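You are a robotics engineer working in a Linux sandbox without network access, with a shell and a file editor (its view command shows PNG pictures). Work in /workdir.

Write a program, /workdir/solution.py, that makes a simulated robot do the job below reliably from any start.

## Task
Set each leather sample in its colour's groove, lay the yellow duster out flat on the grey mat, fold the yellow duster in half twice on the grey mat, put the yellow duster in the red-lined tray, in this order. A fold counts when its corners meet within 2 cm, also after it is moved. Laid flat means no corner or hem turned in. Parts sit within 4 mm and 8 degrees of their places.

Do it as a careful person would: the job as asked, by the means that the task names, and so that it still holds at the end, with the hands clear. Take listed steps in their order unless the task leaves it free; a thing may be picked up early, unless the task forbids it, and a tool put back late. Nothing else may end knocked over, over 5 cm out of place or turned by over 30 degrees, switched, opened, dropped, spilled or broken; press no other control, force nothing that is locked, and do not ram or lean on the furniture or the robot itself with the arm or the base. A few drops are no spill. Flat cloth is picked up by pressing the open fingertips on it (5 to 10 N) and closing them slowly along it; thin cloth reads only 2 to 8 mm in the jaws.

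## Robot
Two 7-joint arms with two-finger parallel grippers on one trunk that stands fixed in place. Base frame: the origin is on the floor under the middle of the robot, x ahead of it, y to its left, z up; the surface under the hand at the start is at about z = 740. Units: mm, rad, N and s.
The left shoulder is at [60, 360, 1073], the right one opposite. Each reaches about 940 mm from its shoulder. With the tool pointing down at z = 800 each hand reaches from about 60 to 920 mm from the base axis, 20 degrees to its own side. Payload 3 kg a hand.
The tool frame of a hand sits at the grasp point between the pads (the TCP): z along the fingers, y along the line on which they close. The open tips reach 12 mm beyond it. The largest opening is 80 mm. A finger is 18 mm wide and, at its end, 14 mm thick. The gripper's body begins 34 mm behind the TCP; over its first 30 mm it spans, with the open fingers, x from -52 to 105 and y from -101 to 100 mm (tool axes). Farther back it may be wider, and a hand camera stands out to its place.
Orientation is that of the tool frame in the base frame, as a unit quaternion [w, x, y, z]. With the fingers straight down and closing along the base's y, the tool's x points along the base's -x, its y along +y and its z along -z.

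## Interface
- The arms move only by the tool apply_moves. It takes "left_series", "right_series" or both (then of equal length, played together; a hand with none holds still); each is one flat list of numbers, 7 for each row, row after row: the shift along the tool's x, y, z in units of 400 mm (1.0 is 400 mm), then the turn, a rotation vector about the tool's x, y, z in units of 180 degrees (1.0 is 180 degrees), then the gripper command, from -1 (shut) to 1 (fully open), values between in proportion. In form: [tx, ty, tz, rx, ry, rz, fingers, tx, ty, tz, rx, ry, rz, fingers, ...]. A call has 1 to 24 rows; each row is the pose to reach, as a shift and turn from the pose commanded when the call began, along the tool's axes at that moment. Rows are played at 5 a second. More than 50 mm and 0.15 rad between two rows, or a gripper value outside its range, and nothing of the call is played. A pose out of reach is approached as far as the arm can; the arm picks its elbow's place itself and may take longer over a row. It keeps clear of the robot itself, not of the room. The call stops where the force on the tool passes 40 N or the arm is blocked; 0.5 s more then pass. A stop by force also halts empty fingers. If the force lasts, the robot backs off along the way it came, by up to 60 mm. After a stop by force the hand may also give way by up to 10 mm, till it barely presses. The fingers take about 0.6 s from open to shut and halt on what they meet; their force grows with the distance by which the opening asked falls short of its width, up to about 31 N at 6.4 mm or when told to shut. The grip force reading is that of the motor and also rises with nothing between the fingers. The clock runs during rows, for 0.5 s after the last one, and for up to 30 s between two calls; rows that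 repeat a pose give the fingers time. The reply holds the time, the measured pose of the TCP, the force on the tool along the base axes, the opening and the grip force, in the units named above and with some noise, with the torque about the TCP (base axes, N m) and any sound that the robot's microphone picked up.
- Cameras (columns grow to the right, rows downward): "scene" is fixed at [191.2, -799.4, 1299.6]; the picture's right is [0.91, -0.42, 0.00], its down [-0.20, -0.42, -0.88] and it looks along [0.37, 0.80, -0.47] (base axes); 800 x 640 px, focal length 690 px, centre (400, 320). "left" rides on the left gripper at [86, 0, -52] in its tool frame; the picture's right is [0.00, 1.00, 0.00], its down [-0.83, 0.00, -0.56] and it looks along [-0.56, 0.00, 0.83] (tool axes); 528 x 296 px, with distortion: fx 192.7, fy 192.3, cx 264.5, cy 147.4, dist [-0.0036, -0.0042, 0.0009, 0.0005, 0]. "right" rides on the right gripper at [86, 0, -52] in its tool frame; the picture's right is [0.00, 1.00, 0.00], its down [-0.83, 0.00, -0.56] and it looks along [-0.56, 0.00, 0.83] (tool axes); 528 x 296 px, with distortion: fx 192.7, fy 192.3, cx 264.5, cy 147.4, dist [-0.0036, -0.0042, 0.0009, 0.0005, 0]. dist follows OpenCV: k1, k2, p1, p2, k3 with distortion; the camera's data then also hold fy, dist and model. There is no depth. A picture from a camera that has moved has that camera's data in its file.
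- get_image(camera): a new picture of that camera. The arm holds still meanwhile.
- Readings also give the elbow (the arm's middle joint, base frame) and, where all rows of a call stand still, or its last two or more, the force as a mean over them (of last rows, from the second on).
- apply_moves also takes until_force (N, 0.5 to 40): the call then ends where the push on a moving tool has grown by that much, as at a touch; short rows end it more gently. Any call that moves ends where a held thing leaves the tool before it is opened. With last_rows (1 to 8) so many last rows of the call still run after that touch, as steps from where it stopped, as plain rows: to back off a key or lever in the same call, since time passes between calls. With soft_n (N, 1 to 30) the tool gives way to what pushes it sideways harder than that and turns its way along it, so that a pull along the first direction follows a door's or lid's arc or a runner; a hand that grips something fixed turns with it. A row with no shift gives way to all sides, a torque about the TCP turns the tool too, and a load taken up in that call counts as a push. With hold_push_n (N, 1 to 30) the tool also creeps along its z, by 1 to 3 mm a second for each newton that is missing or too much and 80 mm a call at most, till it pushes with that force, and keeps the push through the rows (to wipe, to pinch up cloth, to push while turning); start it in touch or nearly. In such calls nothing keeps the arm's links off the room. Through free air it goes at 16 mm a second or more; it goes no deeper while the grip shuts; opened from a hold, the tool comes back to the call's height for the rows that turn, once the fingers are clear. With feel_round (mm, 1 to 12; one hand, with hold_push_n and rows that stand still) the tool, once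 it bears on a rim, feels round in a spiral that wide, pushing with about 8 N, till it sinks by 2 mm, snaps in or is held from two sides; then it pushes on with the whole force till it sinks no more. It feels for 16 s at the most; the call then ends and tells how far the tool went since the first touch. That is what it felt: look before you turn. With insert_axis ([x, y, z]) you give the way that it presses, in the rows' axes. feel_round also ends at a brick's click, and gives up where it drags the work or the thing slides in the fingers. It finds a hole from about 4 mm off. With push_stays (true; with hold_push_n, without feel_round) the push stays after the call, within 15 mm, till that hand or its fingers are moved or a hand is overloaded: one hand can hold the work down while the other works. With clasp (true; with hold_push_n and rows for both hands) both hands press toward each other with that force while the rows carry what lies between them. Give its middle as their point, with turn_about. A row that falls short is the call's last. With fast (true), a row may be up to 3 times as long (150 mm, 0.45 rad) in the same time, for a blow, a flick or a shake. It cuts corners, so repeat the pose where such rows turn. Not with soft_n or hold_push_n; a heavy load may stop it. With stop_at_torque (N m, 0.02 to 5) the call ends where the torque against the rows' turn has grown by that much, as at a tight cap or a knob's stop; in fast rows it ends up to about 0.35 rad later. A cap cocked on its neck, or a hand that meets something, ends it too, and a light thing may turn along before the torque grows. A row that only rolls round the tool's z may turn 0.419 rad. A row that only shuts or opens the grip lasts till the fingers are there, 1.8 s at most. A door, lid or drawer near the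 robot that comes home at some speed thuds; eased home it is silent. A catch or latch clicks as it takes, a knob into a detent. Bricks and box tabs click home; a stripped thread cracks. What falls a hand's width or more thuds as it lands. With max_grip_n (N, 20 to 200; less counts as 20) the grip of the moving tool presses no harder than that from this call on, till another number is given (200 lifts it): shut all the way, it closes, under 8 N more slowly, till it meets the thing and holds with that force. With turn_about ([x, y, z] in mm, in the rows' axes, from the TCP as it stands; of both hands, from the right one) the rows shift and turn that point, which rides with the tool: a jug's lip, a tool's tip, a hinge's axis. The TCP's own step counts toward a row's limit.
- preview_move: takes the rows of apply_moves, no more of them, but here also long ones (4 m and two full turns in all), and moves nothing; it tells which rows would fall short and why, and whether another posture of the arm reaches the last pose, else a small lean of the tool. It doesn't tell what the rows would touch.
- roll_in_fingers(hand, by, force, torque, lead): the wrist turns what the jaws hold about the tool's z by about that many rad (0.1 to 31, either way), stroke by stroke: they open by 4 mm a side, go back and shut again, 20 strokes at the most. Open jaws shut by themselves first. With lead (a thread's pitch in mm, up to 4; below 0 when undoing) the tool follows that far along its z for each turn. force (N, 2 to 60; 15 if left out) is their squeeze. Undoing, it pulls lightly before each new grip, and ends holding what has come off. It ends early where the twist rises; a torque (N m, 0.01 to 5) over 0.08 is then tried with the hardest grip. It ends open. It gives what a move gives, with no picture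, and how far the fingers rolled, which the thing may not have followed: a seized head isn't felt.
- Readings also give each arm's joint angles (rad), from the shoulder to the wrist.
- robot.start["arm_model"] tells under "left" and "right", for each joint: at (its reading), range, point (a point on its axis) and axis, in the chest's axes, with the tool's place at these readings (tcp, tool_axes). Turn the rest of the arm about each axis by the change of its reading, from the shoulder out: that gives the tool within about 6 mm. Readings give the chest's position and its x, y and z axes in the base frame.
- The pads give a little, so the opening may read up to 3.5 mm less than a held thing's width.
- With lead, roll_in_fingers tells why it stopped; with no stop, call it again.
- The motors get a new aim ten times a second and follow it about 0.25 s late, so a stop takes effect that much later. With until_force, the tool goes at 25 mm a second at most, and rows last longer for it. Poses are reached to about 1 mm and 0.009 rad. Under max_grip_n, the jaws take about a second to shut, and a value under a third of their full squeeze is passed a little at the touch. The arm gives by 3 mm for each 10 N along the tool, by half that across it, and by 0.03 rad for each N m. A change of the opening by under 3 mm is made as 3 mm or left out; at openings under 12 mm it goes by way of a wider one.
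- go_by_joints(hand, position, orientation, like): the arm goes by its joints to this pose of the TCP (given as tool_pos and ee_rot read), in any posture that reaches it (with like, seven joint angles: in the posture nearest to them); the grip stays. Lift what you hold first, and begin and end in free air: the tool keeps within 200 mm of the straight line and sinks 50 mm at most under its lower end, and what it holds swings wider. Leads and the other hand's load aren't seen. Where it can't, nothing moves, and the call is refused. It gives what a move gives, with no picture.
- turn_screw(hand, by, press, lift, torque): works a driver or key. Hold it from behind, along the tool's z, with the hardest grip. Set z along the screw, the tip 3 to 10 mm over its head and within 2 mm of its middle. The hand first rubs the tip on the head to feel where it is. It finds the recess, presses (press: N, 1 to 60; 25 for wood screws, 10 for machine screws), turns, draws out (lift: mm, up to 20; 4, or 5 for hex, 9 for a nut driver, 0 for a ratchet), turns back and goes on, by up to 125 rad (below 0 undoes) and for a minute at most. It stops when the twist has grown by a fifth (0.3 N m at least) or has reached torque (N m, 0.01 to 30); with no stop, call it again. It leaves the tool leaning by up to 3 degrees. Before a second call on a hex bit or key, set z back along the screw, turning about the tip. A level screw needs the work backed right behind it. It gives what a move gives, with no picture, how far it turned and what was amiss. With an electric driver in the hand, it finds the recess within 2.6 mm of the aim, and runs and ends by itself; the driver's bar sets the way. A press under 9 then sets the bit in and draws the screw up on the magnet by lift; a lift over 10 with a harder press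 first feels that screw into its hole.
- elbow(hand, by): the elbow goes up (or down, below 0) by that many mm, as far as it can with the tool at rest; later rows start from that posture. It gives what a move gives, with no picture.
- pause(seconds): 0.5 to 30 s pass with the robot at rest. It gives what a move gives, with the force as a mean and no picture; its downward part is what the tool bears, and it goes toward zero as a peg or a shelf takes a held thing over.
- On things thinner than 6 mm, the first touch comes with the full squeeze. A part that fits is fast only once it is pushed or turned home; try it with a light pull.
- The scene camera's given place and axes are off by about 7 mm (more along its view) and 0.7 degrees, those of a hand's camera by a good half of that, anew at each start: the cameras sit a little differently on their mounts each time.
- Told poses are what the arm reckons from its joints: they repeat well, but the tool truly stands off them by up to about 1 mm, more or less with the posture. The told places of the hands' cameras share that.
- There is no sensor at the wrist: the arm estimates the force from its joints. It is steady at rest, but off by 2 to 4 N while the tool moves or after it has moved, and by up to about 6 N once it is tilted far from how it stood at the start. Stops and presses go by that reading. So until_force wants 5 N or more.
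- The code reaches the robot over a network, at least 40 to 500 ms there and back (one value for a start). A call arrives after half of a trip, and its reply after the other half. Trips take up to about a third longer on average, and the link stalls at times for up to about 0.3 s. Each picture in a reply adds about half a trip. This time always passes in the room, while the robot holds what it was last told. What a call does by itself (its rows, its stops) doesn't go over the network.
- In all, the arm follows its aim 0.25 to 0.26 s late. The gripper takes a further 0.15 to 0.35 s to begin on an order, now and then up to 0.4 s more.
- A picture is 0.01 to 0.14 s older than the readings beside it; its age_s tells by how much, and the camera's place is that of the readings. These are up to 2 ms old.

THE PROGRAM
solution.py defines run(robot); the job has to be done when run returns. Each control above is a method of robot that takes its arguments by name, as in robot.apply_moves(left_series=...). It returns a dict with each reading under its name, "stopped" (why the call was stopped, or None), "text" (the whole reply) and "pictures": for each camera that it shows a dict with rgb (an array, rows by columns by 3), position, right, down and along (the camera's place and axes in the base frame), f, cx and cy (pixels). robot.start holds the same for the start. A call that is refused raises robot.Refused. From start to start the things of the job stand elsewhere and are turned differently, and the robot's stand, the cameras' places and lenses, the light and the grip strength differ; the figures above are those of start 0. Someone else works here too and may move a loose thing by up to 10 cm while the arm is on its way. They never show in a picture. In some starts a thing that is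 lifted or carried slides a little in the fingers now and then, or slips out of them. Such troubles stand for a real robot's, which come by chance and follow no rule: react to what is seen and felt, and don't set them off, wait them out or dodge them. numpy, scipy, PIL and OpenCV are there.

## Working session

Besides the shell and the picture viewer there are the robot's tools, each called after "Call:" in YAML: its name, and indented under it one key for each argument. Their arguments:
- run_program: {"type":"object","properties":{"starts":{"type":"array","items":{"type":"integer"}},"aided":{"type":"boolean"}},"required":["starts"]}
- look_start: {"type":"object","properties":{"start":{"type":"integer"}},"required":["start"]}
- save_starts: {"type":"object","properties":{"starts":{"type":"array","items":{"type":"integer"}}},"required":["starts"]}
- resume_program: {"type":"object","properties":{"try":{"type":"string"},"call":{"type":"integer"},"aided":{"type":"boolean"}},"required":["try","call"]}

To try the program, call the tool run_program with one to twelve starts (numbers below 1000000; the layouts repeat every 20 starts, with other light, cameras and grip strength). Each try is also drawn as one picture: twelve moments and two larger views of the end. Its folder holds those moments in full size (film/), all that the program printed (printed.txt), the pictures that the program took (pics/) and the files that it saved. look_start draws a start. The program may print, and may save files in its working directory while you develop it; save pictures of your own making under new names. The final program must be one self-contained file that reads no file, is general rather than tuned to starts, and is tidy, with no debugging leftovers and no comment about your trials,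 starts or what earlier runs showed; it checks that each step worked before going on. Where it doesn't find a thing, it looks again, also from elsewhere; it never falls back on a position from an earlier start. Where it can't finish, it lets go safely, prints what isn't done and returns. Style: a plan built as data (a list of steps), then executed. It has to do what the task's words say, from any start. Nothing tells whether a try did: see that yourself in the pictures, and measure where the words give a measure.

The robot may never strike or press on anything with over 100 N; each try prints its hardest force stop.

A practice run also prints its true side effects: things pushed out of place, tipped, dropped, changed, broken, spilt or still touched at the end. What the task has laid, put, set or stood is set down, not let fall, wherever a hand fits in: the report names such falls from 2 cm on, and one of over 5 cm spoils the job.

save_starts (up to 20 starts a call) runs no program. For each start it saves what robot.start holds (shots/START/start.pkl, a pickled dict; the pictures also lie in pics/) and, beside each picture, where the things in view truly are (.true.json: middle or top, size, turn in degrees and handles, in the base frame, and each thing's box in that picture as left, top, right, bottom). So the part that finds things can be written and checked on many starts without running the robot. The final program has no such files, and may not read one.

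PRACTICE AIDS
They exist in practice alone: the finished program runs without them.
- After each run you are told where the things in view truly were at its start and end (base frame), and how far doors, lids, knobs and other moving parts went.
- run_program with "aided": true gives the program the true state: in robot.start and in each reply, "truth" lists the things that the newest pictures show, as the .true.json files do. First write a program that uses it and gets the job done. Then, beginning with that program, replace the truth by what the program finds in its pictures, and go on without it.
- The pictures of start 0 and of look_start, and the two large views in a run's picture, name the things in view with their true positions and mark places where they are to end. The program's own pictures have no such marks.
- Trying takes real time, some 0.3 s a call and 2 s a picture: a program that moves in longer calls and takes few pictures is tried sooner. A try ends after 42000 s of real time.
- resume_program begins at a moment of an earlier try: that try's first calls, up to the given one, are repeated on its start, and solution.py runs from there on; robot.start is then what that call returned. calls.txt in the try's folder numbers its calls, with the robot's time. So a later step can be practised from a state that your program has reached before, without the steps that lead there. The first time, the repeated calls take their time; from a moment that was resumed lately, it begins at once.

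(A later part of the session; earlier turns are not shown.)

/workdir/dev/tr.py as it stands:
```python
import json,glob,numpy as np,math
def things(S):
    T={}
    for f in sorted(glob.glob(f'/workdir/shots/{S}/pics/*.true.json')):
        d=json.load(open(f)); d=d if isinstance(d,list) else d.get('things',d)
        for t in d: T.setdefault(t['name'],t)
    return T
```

View /workdir/v/t.png

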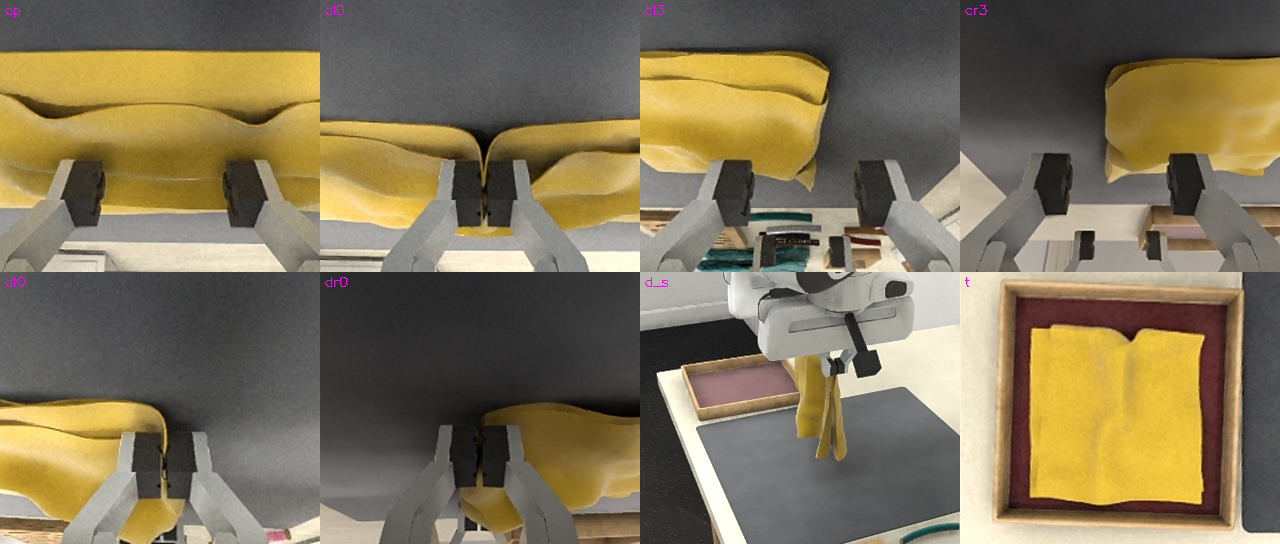

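```bash
cd /workdir/dev; python3 - <<'EOF'
from tr import *
from scipy.spatial.transform import Rotation as Rot
T=things(0)
for k in ('sample leaflet','folded teal t-shirt','blue-lined tray','tan leather sample'): print({a:b for a,b in T[k].items() if a!='box'})
names=set()
for S in range(20): names|=set(things(S))
print(names)
DOWN=np.diag([-1.,1,-1])
body=np.array([[x,y,-34] for x in (-32,0,32) for y in np.linspace(-101,100,9)]+[[-52,0,-45],[105,-15,-36],[105,15,-36],[70,0,-36]])
for S in range(20):
    T=things(S); m=np.array(T['grey mat']['top']); L=T.get('sample leaflet'); out=[]
    for n,t in T.items():
        if 'leather' not in n: continue
        c=np.array(t['centre']); reach=np.hypot(c[0]-60,c[1]+360)
        best=None
        for yaw in (t['yaw']+90,t['yaw']-90):
            R=Rot.from_euler('z',yaw,degrees=True).as_matrix()@DOWN; P=body@R.T+[c[0],c[1],753.5]
            if L:
                a=math.radians(L['yaw']+90); u=np.array([math.cos(a),math.sin(a)]); d=(P[:,:2]-L['centre'][:2])@u; lat=(P[:,:2]-L['centre'][:2])@[-u[1],u[0]]
                cl=np.min(np.where(abs(lat)<220,-104+(P[:,2]-740)*0.73-d,999))
            else: cl=999
            best=cl if best is None else max(best,cl)
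        if best<25 or reach>770 or t.get('tilt',0)>2: out.append('%s rel(%d,%d) yaw%d reach%d clr%d tilt%d'%(n[:3],c[0]-m[0],c[1]-m[1],t['yaw'],reach,best,t.get('tilt',0)))
    P=np.array([t['centre'] for n,t in T.items() if 'leather' in n])-m
    print(S,len(P),P.min(0)[:2].astype(int),P.max(0)[:2].astype(int),'; '.join(out))
EOF
```

```text
{'name': 'sample leaflet', 'centre': [863.0, -224.0, 873.0], 'size': [420.0, 193.0, 265.0], 'yaw': -92.0, 'tilt': 0, 'foot_top_z': [740.0, 1005.0]}
{'name': 'folded teal t-shirt', 'centre': [473.0, -502.0, 771.0], 'size': [215.0, 244.0, 21.0], 'yaw': -89.0, 'tilt': 0, 'foot_top_z': [759.0, 783.0]}
{'name': 'blue-lined tray', 'centre': [682.0, -505.0, 750.0], 'size': [160.0, 110.0, 20.0], 'yaw': -90.0, 'tilt': 0, 'foot_top_z': [740.0, 760.0]}
{'name': 'tan leather sample', 'centre': [680.0, -247.0, 745.0], 'size': [14.0, 86.0, 10.0], 'yaw': -104.0, 'tilt': 0, 'foot_top_z': [740.0, 750.0]}
{'silver glitter leather sample', 'red-lined tray', 'teal leather sample', 'tan leather sample', 'cloth tray', 'sample leaflet', 'yellow duster', 'red leather sample', 'brown studded leather sample', 'grey mat', 'black leather sample', 'pink tin', 'grooved sample board', 'folded teal t-shirt', 'blue-lined tray', 'pink glitter leather sample'}
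0 7 [  26 -395] [ 181 -223] pin rel(181,-231) yaw162 reach665 clr-7 tilt7
1 7 [ -11 -429] [ 163 -242] 
2 7 [  17 -413] [ 169 -227] red rel(153,-413) yaw8 reach611 clr23 tilt0
3 7 [  22 -391] [ 181 -218] 
4 7 [  28 -392] [ 187 -230] 
5 7 [ -79 -390] [ 177 -205] tea rel(-4,-219) yaw-44 reach525 clr189 tilt6
6 7 [ -28 -395] [ 230 -212] tan rel(230,-212) yaw176 reach639 clr-52 tilt0
7 7 [-188 -403] [ 151 -224] red rel(144,-224) yaw174 reach570 clr18 tilt6
8 7 [-143 -401] [ 178 -254] 
9 7 [  -2 -366] [ 193 -206] red rel(193,-308) yaw10 reach603 clr-19 tilt0; pin rel(131,-206) yaw76 reach562 clr102 tilt7
10 7 [  36 -405] [ 194 -227] pin rel(194,-227) yaw118 reach617 clr19 tilt0
11 7 [  28 -403] [ 225 -206] pin rel(225,-236) yaw170 reach687 clr-44 tilt0
12 7 [  28 -420] [ 180 -244] pin rel(180,-255) yaw137 reach609 clr5 tilt0
13 7 [  32 -401] [ 171 -208] 
14 7 [  -1 -428] [ 213 -216] sil rel(213,-216) yaw167 reach722 clr-32 tilt0
15 7 [  43 -439] [ 193 -231] 
16 7 [   6 -391] [ 215 -213] 
17 7 [ -10 -432] [ 218 -129] 
18 7 [   5 -408] [ 190 -231] 
19 7 [  48 -419] [ 210 -168] pin rel(210,-168) yaw171 reach713 clr-32 tilt0
```

```bash
cd /workdir; ls; ls dev v; wc -l dev/*.py; cat dev/build.sh; cat dev/cam.py; cat dev/tr.py
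```

```text
__pycache__
dev
pics
runs
shots
solution.py
start0
v
dev:
build.sh
cam.py
e1.py
e10.py
e11.py
e12.py
e13.py
e14.py
e15.py
e16.py
e17.py
e18.py
e19.py
e2.py
e20.py
e21.py
e3.py
e4.py
e5.py
e6.py
e7.py
e8.py
e9.py
lib0.py
tr.py

v:
crop.py
dz.png
dz.py
mix.py
ov.py
scenes0.png
scenes1.png
scenes2.png
scenes3.png
scenes4.png
t.png
t1.png
tile.py
   39 dev/cam.py
   20 dev/e1.py
   14 dev/e10.py
   27 dev/e11.py
   15 dev/e12.py
   17 dev/e13.py
   29 dev/e14.py
   14 dev/e15.py
    8 dev/e16.py
   12 dev/e17.py
   16 dev/e18.py
    5 dev/e19.py
   14 dev/e2.py
    5 dev/e20.py
    7 dev/e21.py
   18 dev/e3.py
   15 dev/e4.py
   21 dev/e5.py
   10 dev/e6.py
   14 dev/e7.py
   23 dev/e8.py
   39 dev/e9.py
  417 dev/lib0.py
    7 dev/tr.py
  806 total
#!/bin/bash
cd /workdir/dev; cat "$@" > ../solution.py; python3 -m py_compile ../solution.py && echo built
import cv2, numpy as np, pickle, math
class Cam:
    def __init__(self, p):
        self.rgb = p['rgb']; self.c = np.array(p['position'], float)
        R = np.array([p['right'], p['down'], p['along']], float)
        u, _, vt = np.linalg.svd(R); self.R = u @ vt
        self.K = np.array([[p['f'], 0, p['cx']], [0, p.get('fy', p['f']), p['cy']], [0, 0, 1]], float)
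        self.dist = np.array(p.get('dist', np.zeros(5)), float)
    def project(self, P):
        P = np.asarray(P, float); v = (P - self.c) @ self.R.T
        z = np.maximum(v[..., 2], 1e-3); x = v[..., 0] / z; y = v[..., 1] / z
        k1, k2, p1, p2, k3 = self.dist
        r2 = np.minimum(x * x + y * y, 3.0); g = 1 + r2 * (k1 + r2 * (k2 + r2 * k3))
        xd = x * g + 2 * p1 * x * y + p2 * (r2 + 2 * x * x); yd = y * g + p1 * (r2 + 2 * y * y) + 2 * p2 * x * y
        return np.stack([self.K[0, 0] * xd + self.K[0, 2], self.K[1, 1] * yd + self.K[1, 2]], -1)
    def rays(self, uv):
        n = cv2.undistortPoints(np.asarray(uv, float).reshape(-1, 1, 2), self.K, self.dist).reshape(-1, 2)
        d = np.c_[n, np.ones(len(n))] @ self.R
        return d / np.linalg.norm(d, axis=1, keepdims=True)
    def onplane(self, uv, z):
        d = self.rays(uv); return self.c + d * ((z - self.c[2]) / d[:, 2:3])
    def ortho(self, centre, yaw, w, h, z, res):
        a = math.radians(yaw); X, Y = np.meshgrid(np.arange(-w / 2, w / 2, res), -np.arange(-h / 2, h / 2, res))
        P = np.stack([centre[0] + X * math.cos(a) - Y * math.sin(a), centre[1] + X * math.sin(a) + Y * math.cos(a), np.full_like(X, z)], -1)
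        uv = self.project(P).astype(np.float32)
        return cv2.remap(self.rgb, uv[..., 0], uv[..., 1], cv2.INTER_CUBIC)
def load(f): return pickle.load(open(f, 'rb'))
def grid(im, res, w, h, step=10):
    im = im.copy()
    for x in np.arange(-200, 201, step):
        c = int(round((x + w / 2) / res)); 
        if 0 <= c < im.shape[1]:
            im[:8, c] = (255, 0, 0); im[::6, c] = (0, 0, 255)
            if x % (2*step) == 0: cv2.putText(im, str(int(x)), (c - 10, 20), 0, 0.4, (255, 0, 0))
        r = int(round((h / 2 - x) / res))
        if 0 <= r < im.shape[0]:
            im[r, :8] = (255, 0, 0); im[r, ::6] = (0, 0, 255)
            if x % (2*step) == 0: cv2.putText(im, str(int(x)), (10, r + 4), 0, 0.4, (255, 0, 0))
    return im
import json,glob,numpy as np,math
def things(S):
    T={}
    for f in sorted(glob.glob(f'/workdir/shots/{S}/pics/*.true.json')):
        d=json.load(open(f)); d=d if isinstance(d,list) else d.get('things',d)
        for t in d: T.setdefault(t['name'],t)
    return T
```

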